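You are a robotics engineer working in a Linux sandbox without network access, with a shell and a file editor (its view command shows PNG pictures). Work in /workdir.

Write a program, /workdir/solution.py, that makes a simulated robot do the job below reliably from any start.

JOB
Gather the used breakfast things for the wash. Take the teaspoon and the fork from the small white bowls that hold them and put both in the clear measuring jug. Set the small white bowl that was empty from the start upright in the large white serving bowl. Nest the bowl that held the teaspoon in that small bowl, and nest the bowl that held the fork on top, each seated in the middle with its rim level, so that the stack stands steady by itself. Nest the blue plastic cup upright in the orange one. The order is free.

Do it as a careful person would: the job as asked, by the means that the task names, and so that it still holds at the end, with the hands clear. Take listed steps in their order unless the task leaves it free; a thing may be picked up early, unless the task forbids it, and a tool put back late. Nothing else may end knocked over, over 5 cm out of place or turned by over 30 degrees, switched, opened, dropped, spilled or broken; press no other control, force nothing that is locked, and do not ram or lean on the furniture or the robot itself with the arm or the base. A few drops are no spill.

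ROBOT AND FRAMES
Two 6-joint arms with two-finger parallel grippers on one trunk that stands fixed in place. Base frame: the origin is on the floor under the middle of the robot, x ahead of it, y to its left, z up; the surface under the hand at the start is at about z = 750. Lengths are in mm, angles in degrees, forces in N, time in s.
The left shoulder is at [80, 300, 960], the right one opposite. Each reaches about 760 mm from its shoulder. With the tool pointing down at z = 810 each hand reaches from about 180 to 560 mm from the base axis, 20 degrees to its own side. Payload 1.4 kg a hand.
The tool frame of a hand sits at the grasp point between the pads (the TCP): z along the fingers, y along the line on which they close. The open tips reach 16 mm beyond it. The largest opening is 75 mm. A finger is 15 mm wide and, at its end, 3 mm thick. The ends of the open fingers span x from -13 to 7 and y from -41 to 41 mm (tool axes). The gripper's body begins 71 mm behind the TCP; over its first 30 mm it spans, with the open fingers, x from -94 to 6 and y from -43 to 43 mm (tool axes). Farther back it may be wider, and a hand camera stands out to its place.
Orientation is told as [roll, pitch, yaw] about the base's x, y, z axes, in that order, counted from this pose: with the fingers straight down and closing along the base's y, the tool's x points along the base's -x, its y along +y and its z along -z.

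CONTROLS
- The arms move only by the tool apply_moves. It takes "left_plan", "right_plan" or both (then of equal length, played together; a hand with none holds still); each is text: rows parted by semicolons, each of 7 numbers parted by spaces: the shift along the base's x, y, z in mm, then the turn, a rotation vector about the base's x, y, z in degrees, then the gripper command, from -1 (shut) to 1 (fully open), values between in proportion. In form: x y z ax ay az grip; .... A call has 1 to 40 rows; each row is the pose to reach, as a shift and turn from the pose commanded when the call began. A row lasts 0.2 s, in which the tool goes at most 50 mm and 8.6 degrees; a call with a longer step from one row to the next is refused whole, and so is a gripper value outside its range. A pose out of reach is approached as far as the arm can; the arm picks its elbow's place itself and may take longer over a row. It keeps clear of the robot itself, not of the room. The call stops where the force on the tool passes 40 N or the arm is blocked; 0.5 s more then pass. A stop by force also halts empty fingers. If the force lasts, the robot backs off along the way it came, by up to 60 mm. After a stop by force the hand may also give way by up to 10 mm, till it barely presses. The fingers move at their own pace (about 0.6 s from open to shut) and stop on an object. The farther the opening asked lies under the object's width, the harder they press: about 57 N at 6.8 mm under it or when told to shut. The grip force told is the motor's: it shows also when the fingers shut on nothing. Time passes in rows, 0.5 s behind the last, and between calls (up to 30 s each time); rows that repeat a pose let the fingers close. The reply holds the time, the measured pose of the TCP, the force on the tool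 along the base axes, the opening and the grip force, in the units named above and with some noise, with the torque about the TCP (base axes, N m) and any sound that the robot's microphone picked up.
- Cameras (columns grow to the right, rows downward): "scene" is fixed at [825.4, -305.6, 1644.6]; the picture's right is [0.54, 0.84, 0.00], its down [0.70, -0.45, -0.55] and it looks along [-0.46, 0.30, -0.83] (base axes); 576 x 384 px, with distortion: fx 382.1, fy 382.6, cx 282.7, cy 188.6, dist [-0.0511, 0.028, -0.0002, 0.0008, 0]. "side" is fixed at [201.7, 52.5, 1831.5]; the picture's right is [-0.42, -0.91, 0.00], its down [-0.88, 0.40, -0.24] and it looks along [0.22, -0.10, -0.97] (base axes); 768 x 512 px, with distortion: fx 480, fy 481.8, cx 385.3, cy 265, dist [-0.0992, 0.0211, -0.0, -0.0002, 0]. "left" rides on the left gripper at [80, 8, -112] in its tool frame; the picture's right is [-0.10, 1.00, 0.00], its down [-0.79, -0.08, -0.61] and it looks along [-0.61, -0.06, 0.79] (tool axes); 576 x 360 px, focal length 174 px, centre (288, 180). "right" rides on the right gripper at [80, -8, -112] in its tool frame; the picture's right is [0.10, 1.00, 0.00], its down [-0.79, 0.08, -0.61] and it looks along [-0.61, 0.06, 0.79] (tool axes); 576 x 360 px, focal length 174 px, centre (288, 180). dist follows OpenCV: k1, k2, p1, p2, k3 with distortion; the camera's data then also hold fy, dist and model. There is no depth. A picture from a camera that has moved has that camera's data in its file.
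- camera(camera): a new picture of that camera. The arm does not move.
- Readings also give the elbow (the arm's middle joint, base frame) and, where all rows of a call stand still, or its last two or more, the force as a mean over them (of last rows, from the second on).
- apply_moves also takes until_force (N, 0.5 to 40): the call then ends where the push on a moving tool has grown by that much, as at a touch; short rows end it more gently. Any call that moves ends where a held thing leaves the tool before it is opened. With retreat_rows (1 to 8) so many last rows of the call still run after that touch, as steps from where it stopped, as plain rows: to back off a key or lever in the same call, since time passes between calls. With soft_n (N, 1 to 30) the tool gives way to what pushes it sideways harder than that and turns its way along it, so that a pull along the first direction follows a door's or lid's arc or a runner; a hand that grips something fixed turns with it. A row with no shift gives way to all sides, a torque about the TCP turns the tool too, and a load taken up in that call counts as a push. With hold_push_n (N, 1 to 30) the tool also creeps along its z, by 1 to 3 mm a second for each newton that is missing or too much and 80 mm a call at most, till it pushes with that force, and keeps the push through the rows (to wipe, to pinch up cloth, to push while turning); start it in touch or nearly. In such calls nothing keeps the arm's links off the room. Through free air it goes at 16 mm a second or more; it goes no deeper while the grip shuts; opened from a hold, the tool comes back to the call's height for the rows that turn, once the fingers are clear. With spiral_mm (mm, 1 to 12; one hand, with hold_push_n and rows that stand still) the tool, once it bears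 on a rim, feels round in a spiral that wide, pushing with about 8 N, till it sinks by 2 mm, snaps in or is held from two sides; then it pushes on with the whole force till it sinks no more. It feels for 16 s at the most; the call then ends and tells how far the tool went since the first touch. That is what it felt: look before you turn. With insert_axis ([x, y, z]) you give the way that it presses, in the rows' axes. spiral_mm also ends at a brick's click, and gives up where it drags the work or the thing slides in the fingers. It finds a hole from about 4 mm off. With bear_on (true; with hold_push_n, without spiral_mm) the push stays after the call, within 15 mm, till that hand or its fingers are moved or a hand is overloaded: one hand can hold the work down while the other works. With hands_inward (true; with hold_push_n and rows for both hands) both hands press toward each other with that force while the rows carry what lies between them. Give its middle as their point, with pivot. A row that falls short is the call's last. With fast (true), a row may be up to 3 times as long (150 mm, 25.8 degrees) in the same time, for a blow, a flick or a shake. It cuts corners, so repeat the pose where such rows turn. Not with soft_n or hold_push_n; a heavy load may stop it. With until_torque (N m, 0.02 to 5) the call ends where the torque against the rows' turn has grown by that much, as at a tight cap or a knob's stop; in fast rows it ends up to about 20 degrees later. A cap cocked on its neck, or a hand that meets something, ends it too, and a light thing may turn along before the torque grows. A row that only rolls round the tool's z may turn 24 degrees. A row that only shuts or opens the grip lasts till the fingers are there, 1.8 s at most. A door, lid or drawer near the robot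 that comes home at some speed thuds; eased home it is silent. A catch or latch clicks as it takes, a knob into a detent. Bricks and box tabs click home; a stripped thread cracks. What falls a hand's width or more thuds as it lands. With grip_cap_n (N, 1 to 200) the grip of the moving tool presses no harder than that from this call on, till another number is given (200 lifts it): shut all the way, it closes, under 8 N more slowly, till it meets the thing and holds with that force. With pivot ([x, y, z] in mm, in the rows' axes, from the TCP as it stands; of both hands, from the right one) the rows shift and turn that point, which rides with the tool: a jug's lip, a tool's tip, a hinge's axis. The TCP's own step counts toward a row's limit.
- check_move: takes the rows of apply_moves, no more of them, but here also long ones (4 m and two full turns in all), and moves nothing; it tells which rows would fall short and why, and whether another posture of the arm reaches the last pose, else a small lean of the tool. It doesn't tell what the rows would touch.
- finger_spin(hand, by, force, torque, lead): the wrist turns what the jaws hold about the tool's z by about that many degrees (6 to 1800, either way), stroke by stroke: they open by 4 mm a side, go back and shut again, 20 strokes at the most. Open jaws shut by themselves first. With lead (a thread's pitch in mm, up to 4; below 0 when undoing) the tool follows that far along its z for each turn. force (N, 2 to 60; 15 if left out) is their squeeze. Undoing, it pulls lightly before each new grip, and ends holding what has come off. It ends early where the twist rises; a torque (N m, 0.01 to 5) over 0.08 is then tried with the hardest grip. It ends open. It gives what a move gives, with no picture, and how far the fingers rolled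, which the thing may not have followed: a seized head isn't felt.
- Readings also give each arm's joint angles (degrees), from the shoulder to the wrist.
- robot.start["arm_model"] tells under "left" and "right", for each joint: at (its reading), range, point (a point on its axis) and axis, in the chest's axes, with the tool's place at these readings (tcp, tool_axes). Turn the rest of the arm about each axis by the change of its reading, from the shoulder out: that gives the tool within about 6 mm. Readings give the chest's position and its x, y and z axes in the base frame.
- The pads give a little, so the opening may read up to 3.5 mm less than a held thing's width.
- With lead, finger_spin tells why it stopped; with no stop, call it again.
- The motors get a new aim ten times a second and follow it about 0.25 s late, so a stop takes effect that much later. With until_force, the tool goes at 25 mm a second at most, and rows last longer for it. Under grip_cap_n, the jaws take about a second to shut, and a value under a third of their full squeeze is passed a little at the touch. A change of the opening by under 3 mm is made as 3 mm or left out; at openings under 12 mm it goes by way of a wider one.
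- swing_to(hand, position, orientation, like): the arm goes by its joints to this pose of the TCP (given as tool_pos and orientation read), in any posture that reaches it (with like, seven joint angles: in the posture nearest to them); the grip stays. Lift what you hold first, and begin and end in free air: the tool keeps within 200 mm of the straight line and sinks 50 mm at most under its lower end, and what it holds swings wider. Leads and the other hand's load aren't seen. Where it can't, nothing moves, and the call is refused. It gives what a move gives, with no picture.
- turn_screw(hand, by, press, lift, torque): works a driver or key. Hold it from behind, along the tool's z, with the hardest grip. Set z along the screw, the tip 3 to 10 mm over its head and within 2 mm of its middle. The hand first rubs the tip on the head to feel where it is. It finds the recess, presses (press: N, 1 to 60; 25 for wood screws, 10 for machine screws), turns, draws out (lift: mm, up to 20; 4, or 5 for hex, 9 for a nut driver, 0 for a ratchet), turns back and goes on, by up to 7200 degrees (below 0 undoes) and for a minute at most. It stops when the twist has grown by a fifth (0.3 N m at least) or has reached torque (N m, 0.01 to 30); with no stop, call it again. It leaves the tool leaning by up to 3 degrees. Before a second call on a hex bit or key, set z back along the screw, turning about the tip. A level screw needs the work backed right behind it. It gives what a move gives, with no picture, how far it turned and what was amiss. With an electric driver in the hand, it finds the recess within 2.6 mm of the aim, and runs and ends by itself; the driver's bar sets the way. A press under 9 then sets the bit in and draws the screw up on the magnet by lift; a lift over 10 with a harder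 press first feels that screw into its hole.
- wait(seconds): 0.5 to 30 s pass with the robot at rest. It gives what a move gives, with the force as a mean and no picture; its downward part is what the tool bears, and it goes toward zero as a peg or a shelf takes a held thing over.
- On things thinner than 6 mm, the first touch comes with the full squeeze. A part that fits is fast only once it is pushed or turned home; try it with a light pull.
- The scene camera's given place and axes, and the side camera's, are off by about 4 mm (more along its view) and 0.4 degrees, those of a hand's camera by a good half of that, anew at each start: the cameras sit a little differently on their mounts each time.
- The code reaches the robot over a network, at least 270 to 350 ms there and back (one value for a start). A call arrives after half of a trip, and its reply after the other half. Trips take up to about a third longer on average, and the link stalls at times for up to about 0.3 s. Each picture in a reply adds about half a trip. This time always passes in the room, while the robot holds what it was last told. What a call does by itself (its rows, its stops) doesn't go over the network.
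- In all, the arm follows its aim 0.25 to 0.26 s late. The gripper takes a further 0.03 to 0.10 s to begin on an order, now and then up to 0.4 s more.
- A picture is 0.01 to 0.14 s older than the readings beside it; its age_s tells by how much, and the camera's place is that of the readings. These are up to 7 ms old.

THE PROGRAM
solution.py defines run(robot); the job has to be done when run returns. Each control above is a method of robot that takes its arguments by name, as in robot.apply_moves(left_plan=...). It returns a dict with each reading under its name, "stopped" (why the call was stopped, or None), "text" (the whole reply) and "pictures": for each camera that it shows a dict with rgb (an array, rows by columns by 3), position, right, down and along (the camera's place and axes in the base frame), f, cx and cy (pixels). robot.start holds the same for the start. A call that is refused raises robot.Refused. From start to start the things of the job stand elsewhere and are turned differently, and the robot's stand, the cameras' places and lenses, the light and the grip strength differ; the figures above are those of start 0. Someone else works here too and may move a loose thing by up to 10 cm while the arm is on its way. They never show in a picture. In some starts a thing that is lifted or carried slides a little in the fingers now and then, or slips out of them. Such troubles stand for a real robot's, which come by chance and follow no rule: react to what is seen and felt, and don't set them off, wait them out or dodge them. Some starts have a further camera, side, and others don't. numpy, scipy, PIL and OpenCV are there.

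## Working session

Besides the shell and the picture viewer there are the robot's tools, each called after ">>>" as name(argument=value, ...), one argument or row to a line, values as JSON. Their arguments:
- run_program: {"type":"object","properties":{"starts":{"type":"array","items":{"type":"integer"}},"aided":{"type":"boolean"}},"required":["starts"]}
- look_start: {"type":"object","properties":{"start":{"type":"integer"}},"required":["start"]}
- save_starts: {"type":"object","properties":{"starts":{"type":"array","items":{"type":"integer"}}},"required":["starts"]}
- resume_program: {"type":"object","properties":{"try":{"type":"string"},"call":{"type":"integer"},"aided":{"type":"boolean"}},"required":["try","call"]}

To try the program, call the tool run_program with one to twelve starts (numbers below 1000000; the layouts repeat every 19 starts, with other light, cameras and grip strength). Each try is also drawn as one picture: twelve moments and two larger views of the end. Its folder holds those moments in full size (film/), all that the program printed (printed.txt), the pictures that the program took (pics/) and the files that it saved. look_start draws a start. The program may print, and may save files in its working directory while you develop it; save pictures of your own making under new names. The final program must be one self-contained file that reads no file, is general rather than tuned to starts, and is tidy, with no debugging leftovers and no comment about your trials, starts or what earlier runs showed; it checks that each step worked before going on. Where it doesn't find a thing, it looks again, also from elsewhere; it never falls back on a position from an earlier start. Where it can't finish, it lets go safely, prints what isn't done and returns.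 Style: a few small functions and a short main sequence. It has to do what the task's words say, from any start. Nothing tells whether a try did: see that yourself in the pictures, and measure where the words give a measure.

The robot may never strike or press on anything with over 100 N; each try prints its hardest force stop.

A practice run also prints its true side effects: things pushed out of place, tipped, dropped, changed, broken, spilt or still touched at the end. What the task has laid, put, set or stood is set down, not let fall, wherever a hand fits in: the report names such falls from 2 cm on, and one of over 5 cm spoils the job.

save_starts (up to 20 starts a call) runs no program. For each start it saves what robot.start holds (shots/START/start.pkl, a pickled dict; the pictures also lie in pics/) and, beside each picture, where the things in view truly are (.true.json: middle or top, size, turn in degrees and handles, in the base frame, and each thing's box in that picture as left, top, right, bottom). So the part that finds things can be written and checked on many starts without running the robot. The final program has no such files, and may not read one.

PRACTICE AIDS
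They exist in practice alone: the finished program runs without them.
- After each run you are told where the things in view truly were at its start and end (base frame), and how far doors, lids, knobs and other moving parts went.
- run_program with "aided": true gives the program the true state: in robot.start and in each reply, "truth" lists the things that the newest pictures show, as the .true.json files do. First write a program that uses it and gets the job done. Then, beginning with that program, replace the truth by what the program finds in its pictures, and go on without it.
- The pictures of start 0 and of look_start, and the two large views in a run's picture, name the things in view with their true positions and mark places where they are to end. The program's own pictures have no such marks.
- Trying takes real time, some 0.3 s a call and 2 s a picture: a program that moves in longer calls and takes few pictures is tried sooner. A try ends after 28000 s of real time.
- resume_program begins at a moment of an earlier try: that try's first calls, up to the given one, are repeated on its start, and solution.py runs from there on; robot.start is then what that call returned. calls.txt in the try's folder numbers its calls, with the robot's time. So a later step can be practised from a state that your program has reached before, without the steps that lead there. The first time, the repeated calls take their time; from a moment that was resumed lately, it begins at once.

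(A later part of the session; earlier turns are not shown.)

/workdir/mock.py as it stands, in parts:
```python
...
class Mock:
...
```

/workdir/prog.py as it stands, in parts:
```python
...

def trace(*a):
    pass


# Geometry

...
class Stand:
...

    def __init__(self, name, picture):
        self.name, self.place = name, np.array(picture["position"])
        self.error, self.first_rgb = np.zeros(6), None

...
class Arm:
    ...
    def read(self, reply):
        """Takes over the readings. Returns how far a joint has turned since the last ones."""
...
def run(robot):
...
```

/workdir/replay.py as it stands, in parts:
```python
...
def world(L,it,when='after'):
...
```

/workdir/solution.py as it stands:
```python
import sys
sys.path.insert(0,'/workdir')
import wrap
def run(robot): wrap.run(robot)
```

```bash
            rows, offsets = [np.zeros((0, len(state)))], [np.zeros(0)]
            for view, mask in zip(views, masks):
                for vessel in mask:
                    points, gain, offset = edges(view, vessel, mask[vessel], reach)
                    rows.append(np.hstack([gain, np.cross(points - vessel.centre, gain)]) @ self.motion(view, vessel).T)
                    offsets.append(offset)
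                    view.fit[vessel] = np.array([(np.abs(offset) < 0.8).sum(), len(offset)]) / 120
            step, total = robust_step(np.vstack(rows), np.concatenate(offsets), reach, information, prior - state)
            state = state + step
            self.adopt(state, views)
        return sum(fit[0] for view in views for fit in view.fit.values()), state, np.linalg.inv(total)

    def seek(self, views, part, vessels):
        """The state with one part's error changed, within its doubt, so that these vessels match the pictures best."""
        state, slot, spread = self.state(), self.slot[part], np.linalg.cholesky(self.doubt(part)).T
        sights = [(view, vessel, mask, spread @ self.motion(view, vessel)[slot])
                  for view in views for vessel, mask in self.masks(view).items() if vessel in vessels]

        def score(trials, blur):
            matched = sum(likeness(*sight, blur, trials @ twists)[0] for *sight, twists in sights)
            return matched - 0.002 * length(trials) ** 2

        trials = 1.4 * RANDOM.normal(size=(900, len(spread)))
        state[slot] += search(score, trials, np.full(len(spread), 0.5), (9, 6, 4, 2.5))[0] @ spread
        return state

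    def age(self):
        """Lets the doubts grow, the more the farther an arm has moved."""
        for arm in self.arms:
            far, arm.seen_at = min(1, np.abs(arm.q - arm.seen_at).max() / 0.7), arm.q
            self.loosen(arm, arm.doubt(np.full(6, 0.2 + 0.4 * far), 0.7 + 2 * far))
        for vessel in self.vessels:
            doubt = ANYHOW / 3 if vessel.arm else ANYHOW / 6 if vessel.inside else ON_TABLE / 7
            self.loosen(vessel, np.diag(doubt ** 2))

    def look(self, *mounts):
        """Takes pictures, and corrects the state by those that match it."""
        views = [self.picture(mount) for mount in mounts]
        self.age()
        prior, landmarks = self.state(), [vessel for vessel in self.standing() if vessel.colour != "clear"]
        best = self.refine(views, prior, prior)
        for vessel in self.vessels:
            if vessel.arm and traced(views, vessel) < 0.65:
                self.loosen(vessel, vessel.slides().T @ vessel.slides())
        searches = [([view], view.mount, landmarks) for view in views if view.share(landmarks) < 0.8]
        searches += [(views, v, [v]) for v in self.vessels if not v.lost and self.doubt(v)[3, 3] > 3e-4]
        for arguments in searches:
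            best = max(best, self.refine(views, self.seek(*arguments), prior), key=lambda result: result[0])
            self.adopt(best[1], views)
        self.refine(views, best[1], prior)
        for view in views:
            view.good = view.share(landmarks) > 0.45
        self.cov = self.refine([view for view in views if view.good], best[1], prior)[2]
        self.adopt(self.state(), views)
        return views

    def look_all_round(self):
        return self.look(*self.stands, *self.arms)

    def in_reach(self, points):
        return np.min([length(points - arm.pivots[0]) for arm in self.arms], 0) < 770

    def shifts_with_room(self, vessel, centre):
        """The shifts from there to places on the table that are within reach and not taken by another vessel."""
        centres = centre + SHIFTS[:, :3]
        free = self.in_reach(centres)
        for other in self.standing():
            if other is not vessel and not other.inside:
                free &= length(centres[:, :2] - other.centre[:2]) > vessel.radii[-1] + other.radii[0]
        return SHIFTS[free]

    def shows(self, views, vessel):
        """Whether the pictures show a vessel on the table where it is thought to be, and nowhere near more clearly."""
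        shifts = np.vstack([np.zeros(6), self.shifts_with_room(vessel, vessel.centre)])
        matched, seen = sum(likeness(view, vessel, self.masks(view)[vessel], 2.5, shifts) for view in views)
        shares = matched / (np.maximum(seen, seen[0]) + 0.01)
        trace("shows", vessel.name, shares[0], seen[0], shares.max() / shares[0])
        return seen[0] < 0.25 or shares[0] > max(0.2, shares.max() / (1.25 + 0.6 / len(views)))

    def ground(self, points):
        """The height of what lies under these points: the table or a vessel's inside."""
        near = [v for v in self.standing() if length(points[..., :2] - v.centre[:2]).min() < v.radii[1]]
        return np.max([0 * points[..., 2] + TABLE] + [vessel.ground(points) for vessel in near], 0)

    def gaps(self, points, ignore=None):
        """How near each set of points comes to each known thing."""
        others = [t for t in [*self.cutlery, self.glass] if not t.lost and not t.arm and t is not ignore]
        gaps = [thing.distance(points).min(-1) for thing in self.standing() + others]
        return np.array(gaps or [np.full(points.shape[:-2], np.inf)])


# Searching pictures

def find_vessel(world, vessel, views, fallen=False):
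    """The pose in which a vessel matches best: upright anywhere on the table, or at rest round where it fell."""
    stand_in, found = Vessel(vessel.name, vessel.colour, vessel.profile), []
    masks = [world.unexplained(view, vessel) for view in views]
    for spot, axes in product([vessel.centre], TILTS) if fallen else product(TILES, [np.eye(3)]):
        stand_in.lay(np.r_[spot[:2], TABLE + vessel.height], axes)
        if fallen:
            points = stand_in.surface(24) + SHIFTS[:, None, :3]
            shifts = SHIFTS + np.outer((world.ground(points) - points[..., 2]).max(1), np.r_[UP, 0, 0, 0])
        else:
            shifts = world.shifts_with_room(vessel, stand_in.centre)
        if len(shifts):
            blur = 3 if fallen else 2.5
            matched, seen = sum(likeness(view, stand_in, mask, blur, shifts) for view, mask in zip(views, masks))
            shares = matched / (seen + 0.2 * len(views))
            found.append(Match(shares.max(), stand_in.centre + shifts[shares.argmax(), :3], axes))
    return max(found, key=lambda match: match.share)


def lying(world, utensil, trials):
    """Poses at rest on the table or on the vessels. A trial is x, y, heading, and a small extra height and pitch."""
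    along = utensil.spine[:, 0]
    spine = resample(utensil.spine, along, np.linspace(along[0], along[-1], 60)) - utensil.middle
    middles, pitch = trials[:, :3] * [1, 1, 0], np.zeros(len(trials))
    for _ in range(4):
        points = placed(spine, middles, about(UP, trials[:, 2]) @ about(Y, pitch))
        handle, head = (world.ground(points) - points[..., 2]).reshape(-1, 2, 30).max(2).T
        pitch = pitch + np.degrees((handle - head) / np.ptp(along))
    axes = about(UP, trials[:, 2]) @ about(Y, pitch + trials[:, 4])
    return middles + np.outer((handle + head) / 2 + 1 + trials[:, 3], UP) - axes @ utensil.middle, axes


def leaning(world, utensil, trials):
    """Poses in the jug, head down, against the wall. A trial is the tip's x and y, heading, extra height and roll."""
    tips = trials[:, :2] - world.jug.centre[:2]
    tips = np.c_[tips / np.maximum(1, length(tips) / 42)[:, None], 9 - world.jug.height + 2 * trials[:, 3]]
    heading = about(UP, trials[:, 2])
    along, across = (tips[:, None] @ heading)[:, 0, :2].T
    room = along + np.sqrt(53 ** 2 - across ** 2)
    lean = np.maximum(np.arctan2(room + 3, -tips[:, 2]), np.arcsin(room / np.ptp(utensil.spine[:, 0])))
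    axes = heading @ about(Y, 90 - np.degrees(lean)) @ about(X, 36 * trials[:, 4])
    return world.jug.centre + tips - axes @ (utensil.spine[-1] * [1, 1, 0.3]), axes


def dangling(world, utensil, trials):
    """Poses between the pads. A trial is the slide along and across the handle, the swing, a shift aside and a roll."""
    place, axes = utensil.arm.pose()
    swing, slide = about(axes[:, 1], trials[:, 2]), apply(utensil.axes, trials[:, [0, 3, 1]] * [0.5, 0.4, 0.3])
    return place + apply(swing, utensil.centre - place + slide), swing @ utensil.axes @ about(X, 4 * trials[:, 4])


def find_utensil(world, utensil, views, poses, near, spread, count=1800, ruled_out=()):
    """The pose in which a utensil matches best, of those whose trials begin with about these three numbers."""
    masks = [world.unexplained(view, utensil) for view in views]

    def score(trials, blur):
        pose = poses(world, utensil, trials)
        matched, seen = sum(utensil_likeness(view, utensil, mask, blur, *pose) for view, mask in zip(views, masks))
        spine = placed(utensil.spine[::2], *pose)
        against = sum(ramp(sample(pixels, view.project(spine)).mean(1), 0.3, 1) for view, pixels in ruled_out)
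        strayed = length(trials[:, :3] - near) * (not utensil.lost)
        unlikely = 0.2 * against + 0.0007 * length(trials[:, 3:]) ** 2 + 0.002 * strayed
        return matched / (seen + 0.15 * len(views)) - unlikely

    scatter = RANDOM.uniform(-1, 1, (count, 5)) * np.r_[spread, 0, 0] * RANDOM.choice([0.2, 1, 1], (count, 1))
    best, share = search(score, np.r_[near, 0, 0] + scatter, [4, 4, 3, 2, 2], (3, 2.5, 2, 1.5, 1, 0.7, 0.7))
    return Match(share, *(part[0] for part in poses(world, utensil, best[None])))


def find_either_face(world, utensil, views, *where):
    """Like find_utensil, for a utensil that lies with either face up."""
    match = find_utensil(world, utensil, views, lying, *where)
    utensil.turn_over()
    turned_over = find_utensil(world, utensil, views, lying, *where)
    trace("faces", utensil.name, *match[:2], *turned_over[:2])
    if turned_over.share > match.share + 0.02:
        return turned_over
    utensil.turn_over()
    return match


def rule_out(world, view):
    """The pixels that show no fallen utensil: coloured ones, and those that a fixed camera saw like this before."""
    red, _, blue = np.moveaxis(np.log(view.rgb + 10), -1, 0)
    pixels = ramp(red - blue, 0.4, 0.7)
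    if view.mount in world.stands:
        same = length(cv2.GaussianBlur(np.log((view.rgb + 50) / (view.mount.first_rgb + 50)), (0, 0), 1)) < 0.08
        no_vessel = np.prod([1 - view.cover(vessel.surface()) for vessel in world.standing()], 0)
        pixels = np.maximum(pixels, same) * no_vessel
    return view, cv2.erode(np.float32(pixels * view.clear), np.ones((3, 3)))


EOF
cat > part3.py <<'EOF'
# Moving

def travel(world, arm, place, axes):
    """Goes to a pose by the way that keeps the hand and its load clear of the things."""
    start, start_axes = arm.pose()
    points = hand_skin(arm.opening)
    if arm.load:
        points = np.vstack([points, (arm.load.surface(12) - start) @ start_axes])
    share = np.linspace(0, 1, 25)[1:, None]
    from_ends = np.minimum(share, 1 - share)
    seeds = arm.q + share * (arm.solve(place, axes, arm.error, arm.zero)[0] - arm.q)
    detours = box([0, -50, -100, -160], [0], [0, 40, 80, 130])
    paths = start + share * (place - start) + np.minimum(1, 4 * from_ends) * detours[:, None]
    postures, miss = arm.solve(paths, arm.forward(seeds, arm.error)[1], arm.error, seeds)
    swept = placed(points, *arm.forward(postures[:, 1:-2], arm.error)[:2])
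    gap = np.minimum(world.gaps(swept).min(0), swept[..., 2].min(-1) - TABLE - 70)
    wanted = 15 + 30 * np.minimum(1, 5 * from_ends[1:-2, 0])
    cost = np.maximum(wanted - gap, 0).max(1) + miss.max(1) + length(detours) / 25
    trace("travel", detours[cost.argmin()], gap[cost.argmin()].min(), miss[cost.argmin()].max())
    arm.aim = arm.q + arm.lag + arm.sag()
    arm.follow(postures[cost.argmin()])


def park(world, but=None):
    """Takes the hands up and aside, from where their cameras overlook the table."""
    for arm in world.arms:
        side = np.sign(arm.pivots[0, 1])
        place = np.array([280, 350 * side, 1060])
        if arm is not but and length(arm.pose()[0] - place) > 40:
            travel(world, arm, place, about(UP, -25 * side) @ about(Y, -28) @ TOOL_DOWN)
    return True


def look_closely(world, point, swing=0):
    """A picture of that place from the nearer hand: as near and as steep as it gets while it stays above all things."""
    arm = min((arm for arm in world.arms if not arm.load), key=lambda arm: length(point - arm.pivots[0]))
    tilt, distance = grid(np.arange(5, 61, 5), np.arange(220, 421, 20))
    axes = about(UP, bearing(point - arm.pivots[0]) + swing) @ about(Y, -tilt) @ TOOL_DOWN
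    places = np.r_[point[:2], TABLE + 60] + apply(axes, np.outer(distance, [0.21, 0, -0.98]) - HAND_CAMERA)
    too_low = np.maximum(ABOVE_ALL - placed(hand_skin(arm.opening), places, axes)[..., 2].min(1), 0)
    best = (distance / 8 + tilt / 3 + too_low + 2 * np.maximum(8 - arm.slack(places, axes), 0)).argmin()
    trace("closely", tilt[best], distance[best])
    park(world, but=arm)
    travel(world, arm, places[best], axes[best])
    return world.look(arm)[0]


def look_twice(world, point):
    return [look_closely(world, point, swing) for swing in (-20, 20)]


# Finding

def locate_vessel(world, vessel, views):
    """Finds a vessel on the table. A place counts if it still matches best after a further look at it."""
    for spot in LOOKOUTS:
        share, centre, axes = find_vessel(world, vessel, views)
        trace("found", vessel.name, share, centre, vessel.centre)
        if share < LEAST_SHARE[vessel.colour]:
            vessel.lost = True
        elif not vessel.lost and length(centre - vessel.centre) < 15:
            return
        else:
            for inner in world.vessels + world.cutlery:
                if vessel in inner.containers():
                    world.lay(inner, inner.centre + centre - vessel.centre, inner.axes, ANYHOW)
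            world.lay(vessel, centre, axes, ON_TABLE)
        views = [*views, look_closely(world, spot if vessel.lost else centre)]
    vessel.lost = True


def locate_fallen(world, vessel, views):
    """Looks whether a vessel that has fallen lies in or against another one."""
    share, centre, axes = find_vessel(world, vessel, views + look_twice(world, vessel.centre), fallen=True)
    below = [other for other in world.standing() if other.covers(centre - vessel.height * axes[:, 2])]
    trace("fallen", share, centre, axes[:, 2], [v.name for v in below])
    if share > LEAST_SHARE[vessel.colour] - 0.1 and (below or axes[2, 2] < 0.95):
        vessel.inside = max(below, key=lambda other: len(other.containers()), default=None)
        for _ in range(3):
            world.lay(vessel, centre, axes, 2 * ANYHOW)
            share, centre, axes = traced(world.look_all_round(), vessel), vessel.centre, vessel.axes
            trace("fallen", share, centre, axes[:, 2])
            if share > 0.6:
                return
        vessel.lose()


def locate_in_jug(world, utensil):
    jug, views = world.jug, []
    for swings in ((-20, 20), (45, 0, -45)):
        views += [look_closely(world, jug.centre, swing) for swing in swings]
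        share, centre, axes = find_utensil(world, utensil, views, leaning, [*jug.centre[:2], 0], [42, 42, 180], 6000)
        trace("in jug", utensil.name, share, centre)
        if share > 0.19:
            utensil.lay(centre, axes)
            utensil.inside = jug
            return


def locate_utensil(world, utensil, views):
    """Looks for a utensil in the jug if it was last over it, then on the table and in the bowls, ever farther off."""
    last, overview = utensil.midpoint(), [view for view in views if view.mount in world.stands]
    if length((last - world.jug.centre)[:2]) < 80:
        locate_in_jug(world, utensil)
    for spot in [last, *sorted(TILES, key=lambda tile: length((tile - last)[:2]))[:4]]:
        if not utensil.lost:
            return
        for spread, count in (([140, 140, 180], 18000), ([30, 30, 180], 4000)):
            close = look_twice(world, spot)
            ruled_out = [rule_out(world, view) for view in overview + close]
            share, centre, axes = find_either_face(world, utensil, close, [*spot[:2], 0], spread, count, ruled_out)
            spot = centre + axes @ utensil.middle
        if share > 0.3 and world.in_reach(centre):
            utensil.lay(centre, axes)
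            utensil.inside = next((bowl for bowl in world.bowls if bowl.covers(spot)), None)


def track_utensil(world, utensil, views):
    """Follows a utensil that lies near where it is thought to be. It is lost if the last view doesn't show it there."""
    near, view = [*utensil.midpoint()[:2], bearing(utensil.axes[:, 0])], views[-1]
    _, centre, axes = find_utensil(world, utensil, views, lying, near, [30, 30, 25])
    matched, seen = utensil_likeness(view, utensil, world.unexplained(view, utensil), 0.7, centre[None], axes[None])
    trace("track", utensil.name, _, matched[0] / (seen[0] + 0.15), centre, centre - utensil.centre, np.degrees(np.arcsin(axes[2, 0])))
    utensil.lost = matched[0] / (seen[0] + 0.15) < 0.22
    if not utensil.lost:
        utensil.lay(centre, axes)


def track_swing(world, utensil, views):
    """Notes it when a held utensil has clearly swung between the pads. The holding hand's picture counts threefold."""
    views = views + 2 * [view for view in views if view.mount is utensil.arm]
    share, centre, axes = find_utensil(world, utensil, views, dangling, [0, 0, 0], [15, 15, 50])
    swing = np.degrees(length(axes[:, 0] - utensil.axes[:, 0]))
    trace("swing", utensil.name, share, swing)
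    if share > LEAST_SHARE["steel"] and swing > 11:
        utensil.lay(centre, axes, utensil.arm)


def locate_landmarks(world):
    """Finds the white bowls, by which the cameras are aligned: first in fixed pictures, with the arms in two places."""
    views = [world.picture(stand) for stand in world.stands]
    park(world)
    views += [world.picture(stand) for stand in world.stands]
    for view in views:
        view.mount.first_rgb = view.rgb
    for bowl in [world.serving, *world.bowls]:
        match = find_vessel(world, bowl, views)
        world.lay(bowl, match.centre, match.axes, ON_TABLE)
    views = world.look_all_round()
    for bowl in [*world.bowls, world.serving]:
        locate_vessel(world, bowl, views)


def review(world):
    """Looks over the whole table and finds every vessel that is not where it was."""
    if not world.standing():
        locate_landmarks(world)
    park(world)
    views = world.look_all_round()
    for vessel in world.vessels:
        if not vessel.arm and not vessel.inside and (vessel.lost or not world.shows(views, vessel)):
            vessel.lost = True
            if vessel.fell:
                locate_fallen(world, vessel, views)
            if vessel.lost:
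                locate_vessel(world, vessel, views)
    return views


def sort_bowls(world):
    """Looks into the small bowls, and orders them: the empty one, the teaspoon's, the fork's."""
    found = {}
    for bowl in sorted(world.bowls, key=lambda bowl: -bowl.centre[1]):
        views, near = look_twice(world, bowl.centre), [*bowl.centre[:2], 0]
        bowl.lost = bowl.lost or not all(world.shows([view], bowl) for view in views)
        if bowl.lost:
            raise Trouble("a small bowl is not where it was")
        for utensil in world.cutlery:
            found[utensil, bowl] = find_utensil(world, utensil, views, lying, near, [15, 15, 180], 3000)
            trace("cutlery", utensil.name, *found[utensil, bowl][:2])
    world.bowls = max(permutations(world.bowls),
                      key=lambda bowls: sum(found[pair].share for pair in zip(world.cutlery, bowls[1:])))
    for utensil, bowl in zip(world.cutlery, world.bowls[1:]):
        share, centre, axes = found[utensil, bowl]
        utensil.lay(centre, axes)
        utensil.inside, utensil.lost = bowl, share < LEAST_SHARE["steel"]
    for bowl, name, seat in zip(world.bowls, ("empty bowl", "teaspoon's bowl", "fork's bowl"), (-24, 25, 25)):
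        bowl.name, bowl.seat = name, seat


def survey(world):
    """Finds the things of the job, and a glass that may stand in the way."""
    share, centre, axes = find_vessel(world, world.glass, review(world))
    trace("glass", share, centre)
    world.glass.lay(centre, axes)
    world.glass.lost = share < LEAST_SHARE["clear"]
    sort_bowls(world)
    return True


# Choosing grips

def tool_pose(hold, centre, axes):
    return centre + apply(axes, hold[0]), axes @ hold[1]


def way_out(axes):
    """The way between the pads that leads up."""
    return unit(UP - axes[..., 2, 1, None] * axes[..., 1])


def rate(world, arm, thing, places, axes, ways, opening):
    """How easily and how freely the hand gets to these poses along these ways."""
    slack = np.minimum(arm.slack(places, axes), arm.slack(places + ways, axes))
    score, near = np.minimum(slack, 16) + 2 * np.minimum(slack - 3, 0) - 300, slack > -12
    points = placed(hand_skin(opening), places[near], axes[near])
    points = np.concatenate([points + rise * unit(ways[near])[:, None] for rise in (0, 35)], 1)
    gaps = world.gaps(points, thing)
    crowding = (np.maximum(16 - gaps, 0) + 1.5 * np.maximum(4.5 - gaps, 0) ** 3).sum(0)
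    clutter = TABLE + 80 * ramp(length(points[..., :2] - places[near][:, None, :2]), 50, 130)
    in_clutter = np.interp((points[..., 2] - clutter).min(1), [-80, -6, 30], [110, 12, 0])
    in_table = np.maximum(TABLE - 12 - points[..., 2].min(1), 0)
    score[near] += 300 - crowding - in_clutter - 20 * in_table
    return score


def rate_seats(world, arm, thing, target, hold):
    """How well a thing, held like that, goes to each of its seats in the target."""
    offsets, seat_axes, ways, awkward = thing.seats(target, arm)
    places, axes = tool_pose(hold, target.centre + offsets, seat_axes)
    for other in world.cutlery:
        if other.inside is target and other is not thing and isinstance(thing, Utensil):
            centres = target.centre + offsets + np.multiply.outer([0, 0.2, 0.4, 0.6], ways)
            gaps = other.distance(placed(thing.spine, centres, seat_axes)).min((0, 2))
            awkward = awkward + 2 * np.maximum(12 - gaps, 0)
    return rate(world, arm, thing, places, axes, ways, thing.open_to_leave) - awkward


def choose_grip(world, thing, target):
    """The arm, the hold and the side that do best both for taking a thing and for leaving it in the target."""
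    (sides, side_awkward), options = thing.sides(), []
    for *hold, awkward in zip(*thing.grips()):
        places, axes = tool_pose(hold, thing.centre, thing.axes @ sides)
        for arm in world.arms:
            scores = rate(world, arm, thing, places, axes, 80 * way_out(axes), thing.open_to_take) - side_awkward
            options.append((scores.max() - awkward, arm, hold, sides[scores.argmax()]))
    best_score, best = -260, None
    for score, arm, hold, side in sorted(options, key=lambda option: -option[0]):
        if score > max(-120, best_score - 20):
            score += rate_seats(world, arm, thing, target, hold).max()
            if score > best_score:
                best_score, best = score, (arm, hold, side)
    if not best:
        raise Trouble(f"the {thing.name} is out of reach")
    trace("grip", best[0].name, best_score, best[1][0], np.degrees(np.arcsin(best[1][1][0, 2])))
    return best


# Taking and putting

def approach(world, arm, thing, hold, side):
    """Brings the open fingers round a thing by stages, following it with the hand's camera."""
    planned, axes = tool_pose(hold, thing.centre, thing.axes @ side)
    vessel = thing if isinstance(thing, Vessel) else thing.inside
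    arm.grip, way, views = thing.open_to_take, way_out(axes), []
    travel(world, arm, planned + 80 * way, axes)
    for gap in (45, 18, 0, 0, 0):
        views += world.look(arm)
        if isinstance(thing, Utensil) and views[-1].good:
            track_utensil(world, thing, [view for view in views if view.good] + views[-1:])
        place, axes = tool_pose(hold, thing.centre, thing.axes @ side)
        if thing.lost or length(place - planned) > 25 or vessel and not world.shows(views[-1:], vessel):
            raise Trouble(f"the {thing.name} is not where it was")
        if isinstance(thing, Utensil):
            tips = place + 16 * axes[:, 2]
            place[2] += max(0, world.ground(tips) - 3 - tips[2])
        if length(arm.pose()[0] - place) < 3.5:
            break
        arm.line(place + gap * way, axes)
        trace("to", gap, arm.pose()[0] - place - gap * way)
        if length(arm.pose()[0] - place - gap * way) > 14:
            raise Trouble(f"the hand does not get to the {thing.name}")
    trace("at", arm.pose()[0] - place)


def lift(world, arm, thing, hold):
    """Shuts the fingers and lifts the thing. A vessel that slides in them is set down again."""
    arm.jaws(0)
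    place, axes = arm.pose()
    world.lay(thing, place - axes @ hold[1].T @ hold[0], axes @ hold[1].T, ANYHOW, arm)
    thing.inside, thing.taken_from, thing.home = None, thing.inside, (thing.centre, thing.axes)
    arm.shift(45 * UP)
    if isinstance(thing, Vessel):
        share = traced(world.look(arm, *world.stands), thing)
        slid, swung = (thing.hold()[0] - hold[0])[2], np.degrees(length(thing.axes[:, 2] - thing.home[1][:, 2]))
        trace("lifted", share, thing.hold()[0] - hold[0], swung)
        if share < 0.4 or slid > 8 or swung > 13:
            put_back(world, thing)
            raise Trouble(f"the {thing.name} slid in the fingers")
    arm.shift(40 * UP)


def take(world, thing, target):
    arm, hold, side = choose_grip(world, thing, target)
    park(world, but=arm)
    approach(world, arm, thing, hold, side)
    lift(world, arm, thing, hold)


def lower(world, thing, goal, top):
    """Takes a held thing down by stages, looking and correcting at each. Tells whether it got low enough to let go."""
    arm = thing.arm
    for gap in thing.stages(top):
        for _ in range(3):
            arm.line(*goal(gap), pace=0.35)
            share = traced(world.look(arm, *world.stands), thing)
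            miss = arm.pose()[0] - goal(gap)[0]
            trace("off", gap, miss, np.degrees(thing.axes[:2, 2]), share)
            if gap < 5 and gap + miss[2] < thing.highest_release - 3:
                break
            if gap > 5 and length(miss[:2]) < thing.leeway + gap / 25 and miss[2] < 14 and share > 0.4:
                break
        if miss[2] > 14 or share < 0.4:
            break
    return gap + miss[2] < thing.highest_release


def put(world, thing, target):
    """Carries a held thing over the target, makes sure that this still stands there, and sets the thing in."""
    arm = thing.arm
    offsets, seat_axes, ways, _ = thing.seats(target, arm)
    scores = rate_seats(world, arm, thing, target, thing.hold()) - 2 * length(turn_between(thing.axes, seat_axes))
    offset, axes, way = (options[scores.argmax()] for options in (offsets, seat_axes, ways))
    trace("seat", scores.argmax(), scores.max())
    if scores.max() < -280:
        put_back(world, thing)
        raise Trouble(f"the {target.name} is out of reach")

    def goal(gap):
        return tool_pose(thing.hold(), target.centre + offset + gap * way / way[2], axes)

    park(world, but=arm)
    travel(world, arm, *goal(way[2]))
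    views = world.look_all_round()
    if not world.shows(views, [target, *target.containers()][-1]):
        raise Trouble(f"the {target.name} is not where it was")
    if isinstance(thing, Utensil):
        track_swing(world, thing, views)
    thing.inside = target
    if not lower(world, thing, goal, way[2]):
        raise Trouble(f"the {thing.name} does not go down into the {target.name}")
    let_go(world, thing)
    if isinstance(thing, Vessel):
        world.look(arm, *world.stands)
        trace("end", thing.centre - target.centre, np.degrees(thing.axes[:2, 2]))


def put_back(world, thing):
    """Sets a thing that is still held down where it was taken."""
    if thing.arm:
        place, axes = tool_pose(thing.hold(), *thing.home)
        if length(thing.arm.pose()[0] - place) > 60:
            travel(world, thing.arm, place + 80 * UP, axes)
        for gap in (15, 0):
            thing.arm.line(place + gap * UP, axes, pace=0.35)
        thing.inside = thing.taken_from
        let_go(world, thing)
    return True


def let_go(world, thing):
    """Opens the fingers and draws them out. A utensil tips over then, so it has to be found anew."""
    arm = thing.arm
    arm.unload()
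    world.lay(thing, thing.centre, thing.axes, ANYHOW)
    thing.lost, thing.fell = isinstance(thing, Utensil), False
    arm.jaws(thing.open_to_leave)
    arm.shift(35 * way_out(arm.pose()[1]))
    arm.shift(55 * UP)


def back_off(world):
    """Lifts the hands, and what they hold, clear of all things."""
    for arm in world.arms:
        place, axes = arm.pose()
        if arm.load:
            arm.load.inside, lowest, way = None, arm.load.surface()[:, 2].min(), UP
        else:
            arm.grip, lowest, way = max(arm.grip, 20), place[2] - 20, way_out(axes)
        if lowest < TABLE + 160:
            with suppress(Trouble, world.robot.Refused):
                arm.shift(35 * way)
                arm.shift((TABLE + 140 - lowest) * UP)


# The job

def bring(world, thing, target):
    """Tells whether a thing is seen to be well in place in the target, and takes it there if it is not."""
    views = review(world)
    if thing.lost and isinstance(thing, Utensil):
        locate_utensil(world, thing, views)
    for part in (thing, target):
        if part.lost:
            raise Trouble(f"the {part.name} is not to be seen")
    trace("state", thing.name, thing.centre - target.centre, np.degrees(thing.axes[:2, 2]))
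    if thing.seated(target):
        return True
    if not thing.arm:
        take(world, thing, target)
    put(world, thing, target)
    return False


def persist(world, step, *things):
    """Repeats a step till it reports success. After a trouble the hands back off first."""
    for _ in range(6):
        try:
            if step(world, *things):
                return True
        except (Trouble, world.robot.Refused) as trouble:
            trace("TROUBLE", trouble)
            back_off(world)
    return False


def run(robot):
    world = World(robot)
    if not persist(world, survey):
        print("Nothing is done: the small bowls were not found.")
        return
    (teaspoon, fork), (empty, second, third) = world.cutlery, world.bowls
    todo = {fork: world.jug, teaspoon: world.jug, empty: world.serving, second: empty, third: second,
            world.blue: world.orange}
    for thing, target in 2 * list(todo.items()):
        if thing in todo and target not in todo and thing not in (fork.inside, teaspoon.inside):
            trace("STEP", thing.name)
            if persist(world, bring, thing, target):
                del todo[thing]
            persist(world, put_back, thing)
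    persist(world, park)
    for thing, target in todo.items():
        print(f"Not done: the {thing.name} into the {target.name}.")
EOF
cat part1.py part2.py part3.py > prog.py; rm part?.py; awk 'length>120 && $0!~/trace\(/ {print NR": "$0}' prog.py; sed -n 80,140p mock.py
```

```text
429:         beyond = np.array([side[end] + gap * X for side in sides for end, gap in ((0, -8), (0, -14), (-1, 8), (-1, 14))])
            im[m>0]=lay[m>0]; done.append(t)
        for t in s.things:
            if isinstance(t,Q.Utensil):
                for i in range(29): fill(Q.placed(np.vstack([t.spine[i:i+2]+np.outer(sd*t.widths[i:i+2],Q.Y) for sd in(-1,1)]),t.centre,t.axes),(70,75,70))
        for n,a in s.arms.items():
            for part in a.parts(s.open[n])[:4]: fill(Q.placed(part,*s.pose[n]),(25,25,25))
        pic['rgb']=im
        return dict(pictures={camera:pic},text='',stopped=None)
if __name__=='__main__':
    st=int(sys.argv[1]); d=f'/tmp/mock_start{st}'; os.makedirs(d,exist_ok=True); os.chdir(d); sys.path.insert(0,'/workdir')
    ev=None
    if len(sys.argv)>2:
        import mockev; ev=getattr(mockev,sys.argv[2])
    m=Mock(st,ev); import wrap; wrap.run(m)
    for t in m.things: print(t.name,np.round(t.centre),end='; ')
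    print()
```

```bash
cd /workdir; python3 - <<'EOF'
s=open('prog.py').read()
a="        beyond = np.array([side[end] + gap * X for side in sides for end, gap in ((0, -8), (0, -14), (-1, 8), (-1, 14))])\n"
b="        beyond = np.vstack([side[[0, 0, -1, -1]] + np.outer([-8, -14, 8, 14], X) for side in sides])\n"
assert a in s; open('prog.py','w').write(s.replace(a,b))
EOF
cat mockev.py; cat > equiv.py <<'EOF'
# equiv.py FILE START [event] : run a program file in the mock, dump its plans
import sys,importlib.util,pickle,mock,traceback
f,st=sys.argv[1],int(sys.argv[2])
spec=importlib.util.spec_from_file_location('PP',f); P=importlib.util.module_from_spec(spec); spec.loader.exec_module(P)
ev=None
if len(sys.argv)>3:
    import mockev; ev=getattr(mockev,sys.argv[3])
m=mock.Mock(st,ev); out=open(f'/tmp/eq_{f}_{st}.txt','w'); am=m.apply_moves
def spy(**k): print(k,file=out); return am(**k)
m.apply_moves=spy
P.run(m)
print(f,m.calls,[(t.name,t.centre.round().tolist()) for t in m.things])
EOF
export OMP_NUM_THREADS=1; (python3 equiv.py prog_v11.py 3 & python3 equiv.py prog.py 3; wait); wc -l /tmp/eq_prog*_3.txt; cmp /tmp/eq_prog_v11.py_3.txt /tmp/eq_prog.py_3.txt
```

```text
prog.py 489 [('teaspoon', [574.0, -71.0, 879.0]), ('jug', [560.0, -45.0, 895.0]), ('fork', [578.0, -36.0, 900.0]), ('bowl', [599.0, 251.0, 825.0]), ('serving', [600.0, 250.0, 849.0]), ('bowl', [599.0, 248.0, 850.0]), ('bowl', [598.0, 250.0, 875.0]), ('cup', [661.0, -255.0, 894.0]), ('cup', [661.0, -255.0, 850.0])]
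prog_v11.py 489 [('teaspoon', [574.0, -71.0, 879.0]), ('jug', [560.0, -45.0, 895.0]), ('fork', [578.0, -36.0, 900.0]), ('bowl', [599.0, 251.0, 825.0]), ('serving', [600.0, 250.0, 849.0]), ('bowl', [599.0, 248.0, 850.0]), ('bowl', [598.0, 250.0, 875.0]), ('cup', [661.0, -255.0, 894.0]), ('cup', [661.0, -255.0, 850.0])]
  252 /tmp/eq_prog.py_3.txt
  252 /tmp/eq_prog_v11.py_3.txt
  504 totalcat: mockev.py: No such file or directory
```

```bash
cd /workdir; cat > build.py <<'EOF'
# build.py : prog.py without trace lines -> solution.py ; build.py dev : the logging wrapper
import re,sys,ast
if len(sys.argv)>1:
    open('solution.py','w').write("import sys\nsys.path.insert(0,'/workdir')\nimport wrap\ndef run(robot): wrap.run(robot)\n"); sys.exit()
s=open('prog.py').read().replace('def trace(*a):\n    pass\n\n\n','')
s=''.join(l for l in s.splitlines(True) if not re.match(r'\s*trace\(',l))
s=s.replace('except (Trouble, world.robot.Refused) as trouble:','except (Trouble, world.robot.Refused):')
assert 'trace(' not in s; t=ast.parse(s); open('solution.py','w').write(s)
names=[n.id for n in ast.walk(t) if isinstance(n,ast.Name) and isinstance(n.ctx,ast.Load)]+[n.attr for n in ast.walk(t) if isinstance(n,ast.Attribute) and isinstance(n.ctx,ast.Load)]
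for n in ast.walk(t):
    if isinstance(n,(ast.FunctionDef,ast.ClassDef)) and n.name not in names and n.name not in('run','__init__'): print('unused',n.name)
    if isinstance(n,ast.FunctionDef):
        loads={m.id for m in ast.walk(n) if isinstance(m,ast.Name) and isinstance(m.ctx,ast.Load)}
        for m in ast.walk(n):
            if isinstance(m,ast.Name) and isinstance(m.ctx,ast.Store) and m.id not in loads and m.id!='_': print('unused',n.name,m.id)
        if n.end_lineno-n.lineno>26: print('long',n.name,n.end_lineno-n.lineno)
    if isinstance(n,ast.Attribute) and isinstance(n.ctx,ast.Store) and n.attr not in names: print('unused attr',n.attr)
for n in t.body:
    if isinstance(n,ast.Assign):
        for m in ast.walk(n.targets[0]):
            if isinstance(m,ast.Name) and m.id not in names: print('unused const',m.id)
print(len(s.splitlines()),'lines, longest',max(map(len,s.splitlines())))
EOF
python3 build.py; cp prog.py prog_v12.py
```

```text
1337 lines, longest 120
```

>>> run_program(
  starts=[107,108,109,110,111,112],
)

```text
start 107: the program ran to its end; ended at 739 s after 462 calls; force stops 0; side effects: none; picture: runs/037_start107/film.png
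truly, at the start (base frame, mm): teaspoon middle [430.0, -21.0, 814.0], turned -90.0 degrees; measuring jug middle [642.0, -111.0, 822.0], turned 171.0 degrees; fork middle [450.0, -230.0, 828.0], turned -90.0 degrees; cereal bowl middle [430.0, 190.0, 784.0], turned -90.0 degrees; serving bowl middle [650.0, 200.0, 800.0], turned -90.0 degrees; cereal bowl middle [430.0, -20.0, 784.0], turned -90.0 degrees; cereal bowl top [430.0, 190.0, 758.0], turned -90.0 degrees; cereal bowl middle [450.0, -230.0, 784.0], turned -90.0 degrees; bowl top [430.0, -20.0, 758.0], turned -90.0 degrees; plastic cup middle [583.0, -243.0, 800.0], turned -15.0 degrees; plastic beaker top [711.0, -272.0, 754.0], turned 96.0 degrees; plastic cup middle [711.0, -272.0, 800.0], turned 96.0 degrees; tumbler middle [660.0, -525.0, 796.0], turned -90.0 degrees; tumbler middle [672.0, -618.0, 796.0], turned -90.0 degrees
truly, at the end (base frame, mm): teaspoon middle [663.0, -105.0, 805.0], turned 168.0 degrees; measuring jug middle [641.0, -111.0, 822.0], turned 171.0 degrees; fork middle [670.0, -114.0, 835.0], turned -167.0 degrees; cereal bowl middle [650.0, 202.0, 792.0], turned -9.0 degrees; serving bowl middle [650.0, 200.0, 800.0], turned -90.0 degrees; cereal bowl middle [649.0, 204.0, 817.0], turned -11.0 degrees; cereal bowl top [650.0, 202.0, 766.0], turned -9.0 degrees; cereal bowl middle [650.0, 204.0, 841.0], turned -19.0 degrees; bowl top [649.0, 204.0, 791.0], turned -11.0 degrees; plastic cup middle [715.0, -272.0, 844.0], turned -36.0 degrees; plastic beaker top [716.0, -272.0, 754.0], turned 93.0 degrees

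start 108: the program ran to its end; ended at 1375 s after 770 calls; force stops 0; side effects: measuring jug was pushed out of place; picture: runs/037_start108/film.png
truly, at the start (base frame, mm): teaspoon middle [330.0, -71.0, 814.0], turned -90.0 degrees; measuring jug middle [494.0, -94.0, 822.0], turned 80.0 degrees; fork middle [350.0, -280.0, 828.0], turned -90.0 degrees; cereal bowl middle [330.0, 140.0, 784.0], turned -90.0 degrees; serving bowl middle [550.0, 150.0, 800.0], turned -90.0 degrees; cereal bowl middle [330.0, -70.0, 784.0], turned -90.0 degrees; cereal bowl top [330.0, 140.0, 758.0], turned -90.0 degrees; cereal bowl middle [350.0, -280.0, 784.0], turned -90.0 degrees; bowl top [330.0, -70.0, 758.0], turned -90.0 degrees; plastic cup middle [581.0, -390.0, 800.0], turned -116.0 degrees; plastic beaker top [498.0, -270.0, 754.0], turned 40.0 degrees; plastic cup middle [498.0, -270.0, 800.0], turned 40.0 degrees; tumbler middle [560.0, -575.0, 796.0], turned -90.0 degrees; hanging loop middle [704.0, -104.0, 753.0]; microfibre cloth middle [665.0, -36.0, 768.0], its own corners [[556.0, -4.0, 755.0], [665.0, -40.0, 753.0], [713.0, -77.0, 753.0], [667.0, -40.0, 791.0]], 31% lying open; tumbler middle [572.0, -668.0, 796.0], turned -90.0 degrees
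truly, at the end (base frame, mm): teaspoon middle [643.0, -145.0, 817.0], turned -165.0 degrees; measuring jug middle [597.0, -152.0, 822.0], turned -170.0 degrees; fork middle [391.0, -256.0, 761.0], turned -108.0 degrees; cereal bowl middle [551.0, 148.0, 792.0], turned -83.0 degrees; serving bowl middle [550.0, 150.0, 800.0], turned -90.0 degrees; cereal bowl middle [548.0, 150.0, 817.0], turned -51.0 degrees; cereal bowl top [551.0, 148.0, 766.0], turned -83.0 degrees; cereal bowl middle [548.0, 148.0, 841.0], turned -92.0 degrees; bowl top [548.0, 150.0, 791.0], turned -51.0 degrees; plastic cup middle [498.0, -270.0, 844.0], turned -112.0 degrees; plastic beaker top [498.0, -270.0, 754.0], turned 41.0 degrees; plastic cup middle [498.0, -270.0, 800.0], turned 41.0 degrees
Not done: the fork into the jug.

start 109: the program ran to its end; ended at 863 s after 534 calls; force stops 0; side effects: none; picture: runs/037_start109/film.png
truly, at the start (base frame, mm): teaspoon middle [430.0, -21.0, 814.0], turned -90.0 degrees; measuring jug middle [605.0, -87.0, 822.0], turned -88.0 degrees; fork middle [450.0, -230.0, 828.0], turned -90.0 degrees; cereal bowl middle [430.0, 190.0, 784.0], turned -90.0 degrees; serving bowl middle [650.0, 200.0, 800.0], turned -90.0 degrees; cereal bowl middle [430.0, -20.0, 784.0], turned -90.0 degrees; cereal bowl top [430.0, 190.0, 758.0], turned -90.0 degrees; cereal bowl middle [450.0, -230.0, 784.0], turned -90.0 degrees; bowl top [430.0, -20.0, 758.0], turned -90.0 degrees; plastic cup middle [622.0, -251.0, 800.0], turned 93.0 degrees; plastic beaker top [719.0, -242.0, 754.0], turned -180.0 degrees; plastic cup middle [719.0, -242.0, 800.0], turned -180.0 degrees; tumbler middle [660.0, -525.0, 796.0], turned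 -90.0 degrees; tumbler middle [672.0, -618.0, 796.0], turned -90.0 degrees
truly, at the end (base frame, mm): teaspoon middle [607.0, -78.0, 805.0], turned 169.0 degrees; measuring jug middle [605.0, -86.0, 822.0], turned -88.0 degrees; fork middle [620.0, -58.0, 839.0], turned -150.0 degrees; cereal bowl middle [646.0, 200.0, 792.0], turned -14.0 degrees; serving bowl middle [650.0, 200.0, 800.0], turned -90.0 degrees; cereal bowl middle [648.0, 203.0, 817.0], turned 6.0 degrees; cereal bowl top [646.0, 200.0, 766.0], turned -14.0 degrees; cereal bowl middle [649.0, 203.0, 841.0], turned -57.0 degrees; bowl top [648.0, 203.0, 791.0], turned 6.0 degrees; plastic cup middle [728.0, -241.0, 846.0], turned 40.0 degrees; plastic beaker top [728.0, -241.0, 754.0], turned 179.0 degrees

start 110: the program ran to its end; ended at 757 s after 467 calls; force stops 0; side effects: none; picture: runs/037_start110/film.png
truly, at the start (base frame, mm): teaspoon middle [430.0, 79.0, 814.0], turned -90.0 degrees; measuring jug middle [581.0, 54.0, 822.0], turned 91.0 degrees; fork middle [450.0, -130.0, 828.0], turned -90.0 degrees; cereal bowl middle [430.0, 290.0, 784.0], turned -90.0 degrees; serving bowl middle [650.0, 300.0, 800.0], turned -90.0 degrees; cereal bowl middle [430.0, 80.0, 784.0], turned -90.0 degrees; cereal bowl top [430.0, 290.0, 758.0], turned -90.0 degrees; cereal bowl middle [450.0, -130.0, 784.0], turned -90.0 degrees; bowl top [430.0, 80.0, 758.0], turned -90.0 degrees; plastic cup middle [655.0, -310.0, 800.0], turned 22.0 degrees; plastic beaker top [656.0, -207.0, 754.0], turned 94.0 degrees; plastic cup middle [656.0, -207.0, 800.0], turned 94.0 degrees; tumbler middle [660.0, -425.0, 796.0], turned -90.0 degrees; tumbler middle [672.0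, -518.0, 796.0], turned -90.0 degrees; microfibre cloth middle [765.0, 114.0, 768.0], its own corners [[656.0, 146.0, 755.0], [765.0, 110.0, 753.0], [813.0, 73.0, 753.0], [767.0, 110.0, 791.0]], 31% lying open
truly, at the end (base frame, mm): teaspoon middle [581.0, 30.0, 806.0], turned 142.0 degrees; measuring jug middle [582.0, 52.0, 822.0], turned 94.0 degrees; fork middle [599.0, 33.0, 837.0], turned -158.0 degrees; cereal bowl middle [651.0, 298.0, 792.0], turned -91.0 degrees; serving bowl middle [650.0, 300.0, 800.0], turned -90.0 degrees; cereal bowl middle [651.0, 300.0, 817.0], turned -72.0 degrees; cereal bowl middle [650.0, 299.0, 841.0], turned -56.0 degrees; bowl top [651.0, 300.0, 791.0], turned -72.0 degrees; plastic cup middle [664.0, -205.0, 844.0], turned 20.0 degrees; plastic beaker top [664.0, -205.0, 754.0], turned 96.0 degrees

start 111: the program ran to its end; ended at 766 s after 459 calls; force stops 0; side effects: none; picture: runs/037_start111/film.png
truly, at the start (base frame, mm): teaspoon middle [430.0, 79.0, 814.0], turned -90.0 degrees; measuring jug middle [610.0, 5.0, 822.0], turned -90.0 degrees; fork middle [450.0, -130.0, 828.0], turned -90.0 degrees; cereal bowl middle [430.0, 290.0, 784.0], turned -90.0 degrees; serving bowl middle [650.0, 300.0, 800.0], turned -90.0 degrees; cereal bowl middle [430.0, 80.0, 784.0], turned -90.0 degrees; cereal bowl top [430.0, 290.0, 758.0], turned -90.0 degrees; cereal bowl middle [450.0, -130.0, 784.0], turned -90.0 degrees; bowl top [430.0, 80.0, 758.0], turned -90.0 degrees; plastic cup middle [702.0, -280.0, 800.0], turned -138.0 degrees; plastic beaker top [690.0, -132.0, 754.0], turned -89.0 degrees; tumbler middle [660.0, -425.0, 796.0], turned -90.0 degrees; plastic cup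 middle [690.0, -132.0, 800.0], turned -89.0 degrees; tumbler middle [672.0, -518.0, 796.0], turned -90.0 degrees; microfibre cloth middle [765.0, 114.0, 768.0], its own corners [[656.0, 146.0, 755.0], [765.0, 110.0, 753.0], [813.0, 73.0, 753.0], [767.0, 110.0, 791.0]], 31% lying open
truly, at the end (base frame, mm): teaspoon middle [609.0, 13.0, 805.0], turned 141.0 degrees; measuring jug middle [610.0, 5.0, 822.0], turned -90.0 degrees; fork middle [625.0, 20.0, 836.0], turned -147.0 degrees; cereal bowl middle [649.0, 301.0, 792.0], turned -83.0 degrees; serving bowl middle [650.0, 300.0, 800.0], turned -90.0 degrees; cereal bowl middle [650.0, 303.0, 817.0], turned -59.0 degrees; cereal bowl middle [651.0, 304.0, 841.0], turned -39.0 degrees; bowl top [650.0, 303.0, 791.0], turned -59.0 degrees; plastic cup middle [693.0, -130.0, 844.0], turned -147.0 degrees; plastic beaker top [693.0, -130.0, 754.0], turned -91.0 degrees

start 112: the program ran to its end; ended at 842 s after 500 calls; force stops 0; side effects: none; picture: runs/037_start112/film.png
truly, at the start (base frame, mm): teaspoon middle [430.0, -21.0, 814.0], turned -90.0 degrees; measuring jug middle [644.0, -113.0, 822.0], turned -10.0 degrees; fork middle [450.0, -230.0, 828.0], turned -90.0 degrees; cereal bowl middle [430.0, 190.0, 784.0], turned -90.0 degrees; serving bowl middle [650.0, 200.0, 800.0], turned -90.0 degrees; cereal bowl middle [430.0, -20.0, 784.0], turned -90.0 degrees; cereal bowl top [430.0, 190.0, 758.0], turned -90.0 degrees; cereal bowl middle [450.0, -230.0, 784.0], turned -90.0 degrees; bowl top [430.0, -20.0, 758.0], turned -90.0 degrees; plastic cup middle [620.0, -382.0, 800.0], turned 42.0 degrees; plastic beaker top [713.0, -256.0, 754.0], turned 170.0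 degrees; plastic cup middle [713.0, -256.0, 800.0], turned 170.0 degrees; tumbler middle [660.0, -525.0, 796.0], turned -90.0 degrees; tumbler middle [672.0, -618.0, 796.0], turned -90.0 degrees
truly, at the end (base frame, mm): teaspoon middle [634.0, -122.0, 806.0], turned -177.0 degrees; measuring jug middle [644.0, -114.0, 822.0], turned -10.0 degrees; fork middle [646.0, -107.0, 838.0], turned -158.0 degrees; cereal bowl middle [649.0, 202.0, 792.0], turned -10.0 degrees; serving bowl middle [650.0, 200.0, 800.0], turned -90.0 degrees; cereal bowl middle [649.0, 201.0, 817.0], turned -66.0 degrees; cereal bowl top [649.0, 202.0, 766.0], turned -10.0 degrees; cereal bowl middle [649.0, 201.0, 841.0], turned -68.0 degrees; bowl top [649.0, 201.0, 791.0], turned -66.0 degrees; plastic cup middle [714.0, -255.0, 844.0], turned 97.0 degrees; plastic beaker top [714.0, -255.0, 754.0], turned 169.0 degrees
```

View /workdir/runs/037_start108/film.png

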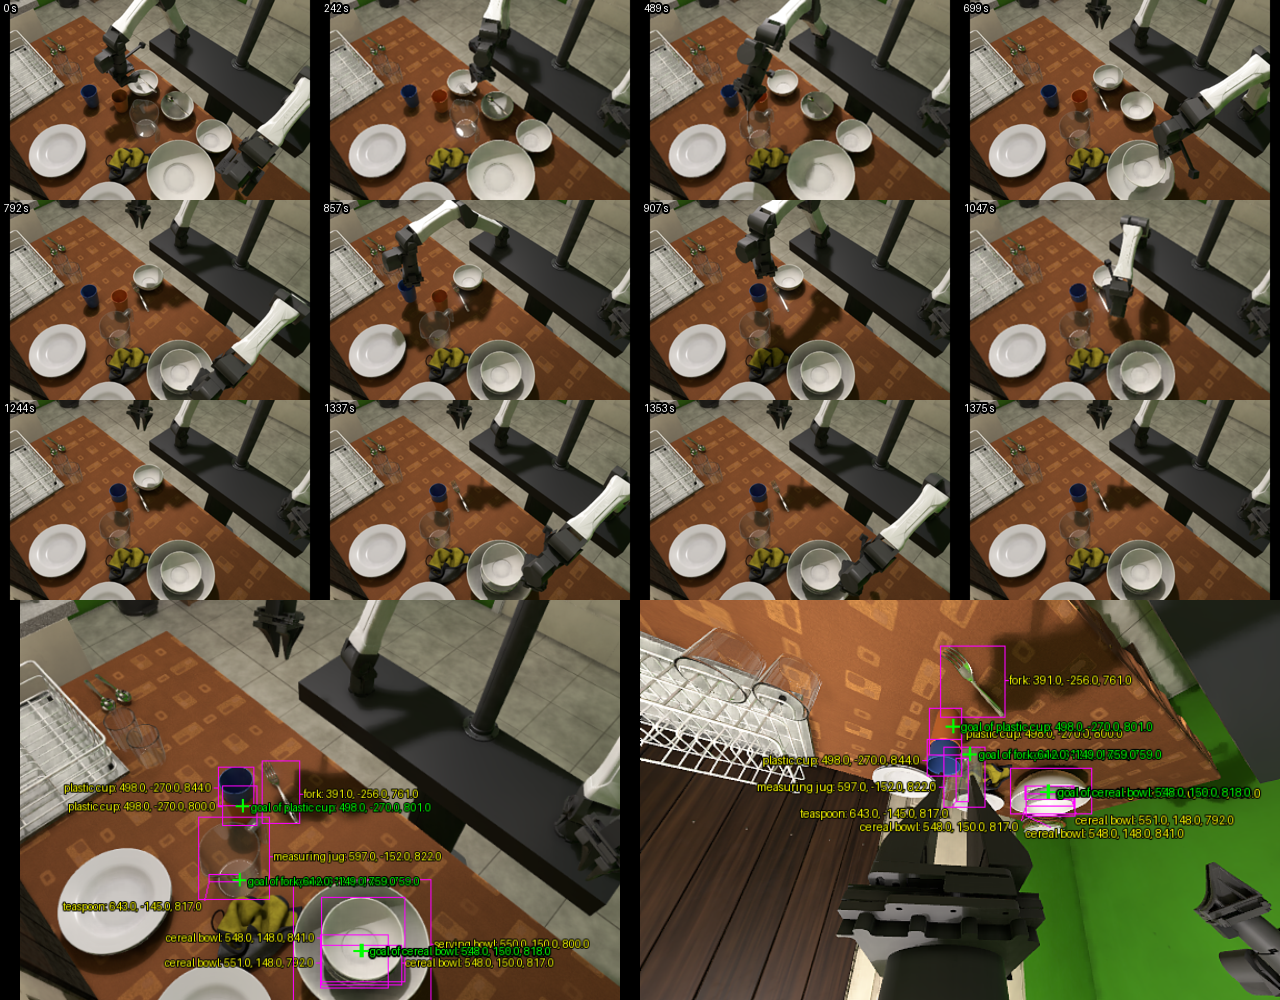

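```bash
cd /workdir/runs/037_start108; ls | head; ls pics | wc -l; ls pics | head -5; sed -n 60,130p calls.txt | cut -c1-110
```

```text
calls.txt
film
film.png
pics
printed.txt
solution.py
684
000_left.json
000_left.png
000_right.json
000_right.png
000_scene.json
60 151.7 s apply_moves
61 152.7 s apply_moves
62 153.1 s camera
63 157.0 s apply_moves
64 158.0 s apply_moves
65 158.3 s camera
66 162.7 s apply_moves
67 164.5 s apply_moves
68 165.5 s apply_moves
69 167.5 s apply_moves
70 169.2 s apply_moves
71 170.2 s apply_moves
72 171.3 s apply_moves
73 172.3 s apply_moves
74 176.3 s apply_moves
75 177.3 s apply_moves
76 177.6 s camera
77 178.1 s camera
78 178.6 s camera
79 179.1 s camera
80 184.5 s apply_moves
81 185.6 s apply_moves
82 185.9 s camera
83 188.9 s apply_moves
84 189.9 s apply_moves
85 190.3 s camera
86 222.7 s apply_moves
87 223.7 s apply_moves
88 224.1 s camera
89 227.0 s apply_moves
90 228.0 s apply_moves
91 228.4 s camera
92 241.8 s apply_moves
93 242.8 s apply_moves
94 243.2 s camera
95 247.3 s apply_moves
96 248.3 s apply_moves
97 248.6 s camera
98 252.6 s apply_moves
99 253.6 s apply_moves
100 254.0 s camera
101 258.1 s apply_moves
102 259.1 s apply_moves
103 259.5 s camera
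104 263.5 s apply_moves
105 264.5 s apply_moves
106 264.8 s camera
107 269.3 s apply_moves
108 270.3 s apply_moves
109 271.7 s apply_moves
110 273.3 s apply_moves
111 274.3 s apply_moves
112 276.0 s apply_moves
113 277.1 s apply_moves
114 281.4 s apply_moves
115 282.4 s apply_moves
116 282.8 s camera
117 283.2 s camera
118 283.8 s camera
119 284.4 s camera
120 289.8 s apply_moves
121 290.8 s apply_moves
122 291.1 s camera
123 291.6 s camera
124 292.1 s camera
125 292.7 s camera
126 301.6 s apply_moves
127 302.6 s apply_moves
128 303.7 s apply_moves
129 304.0 s camera
130 312.6 s apply_moves
```

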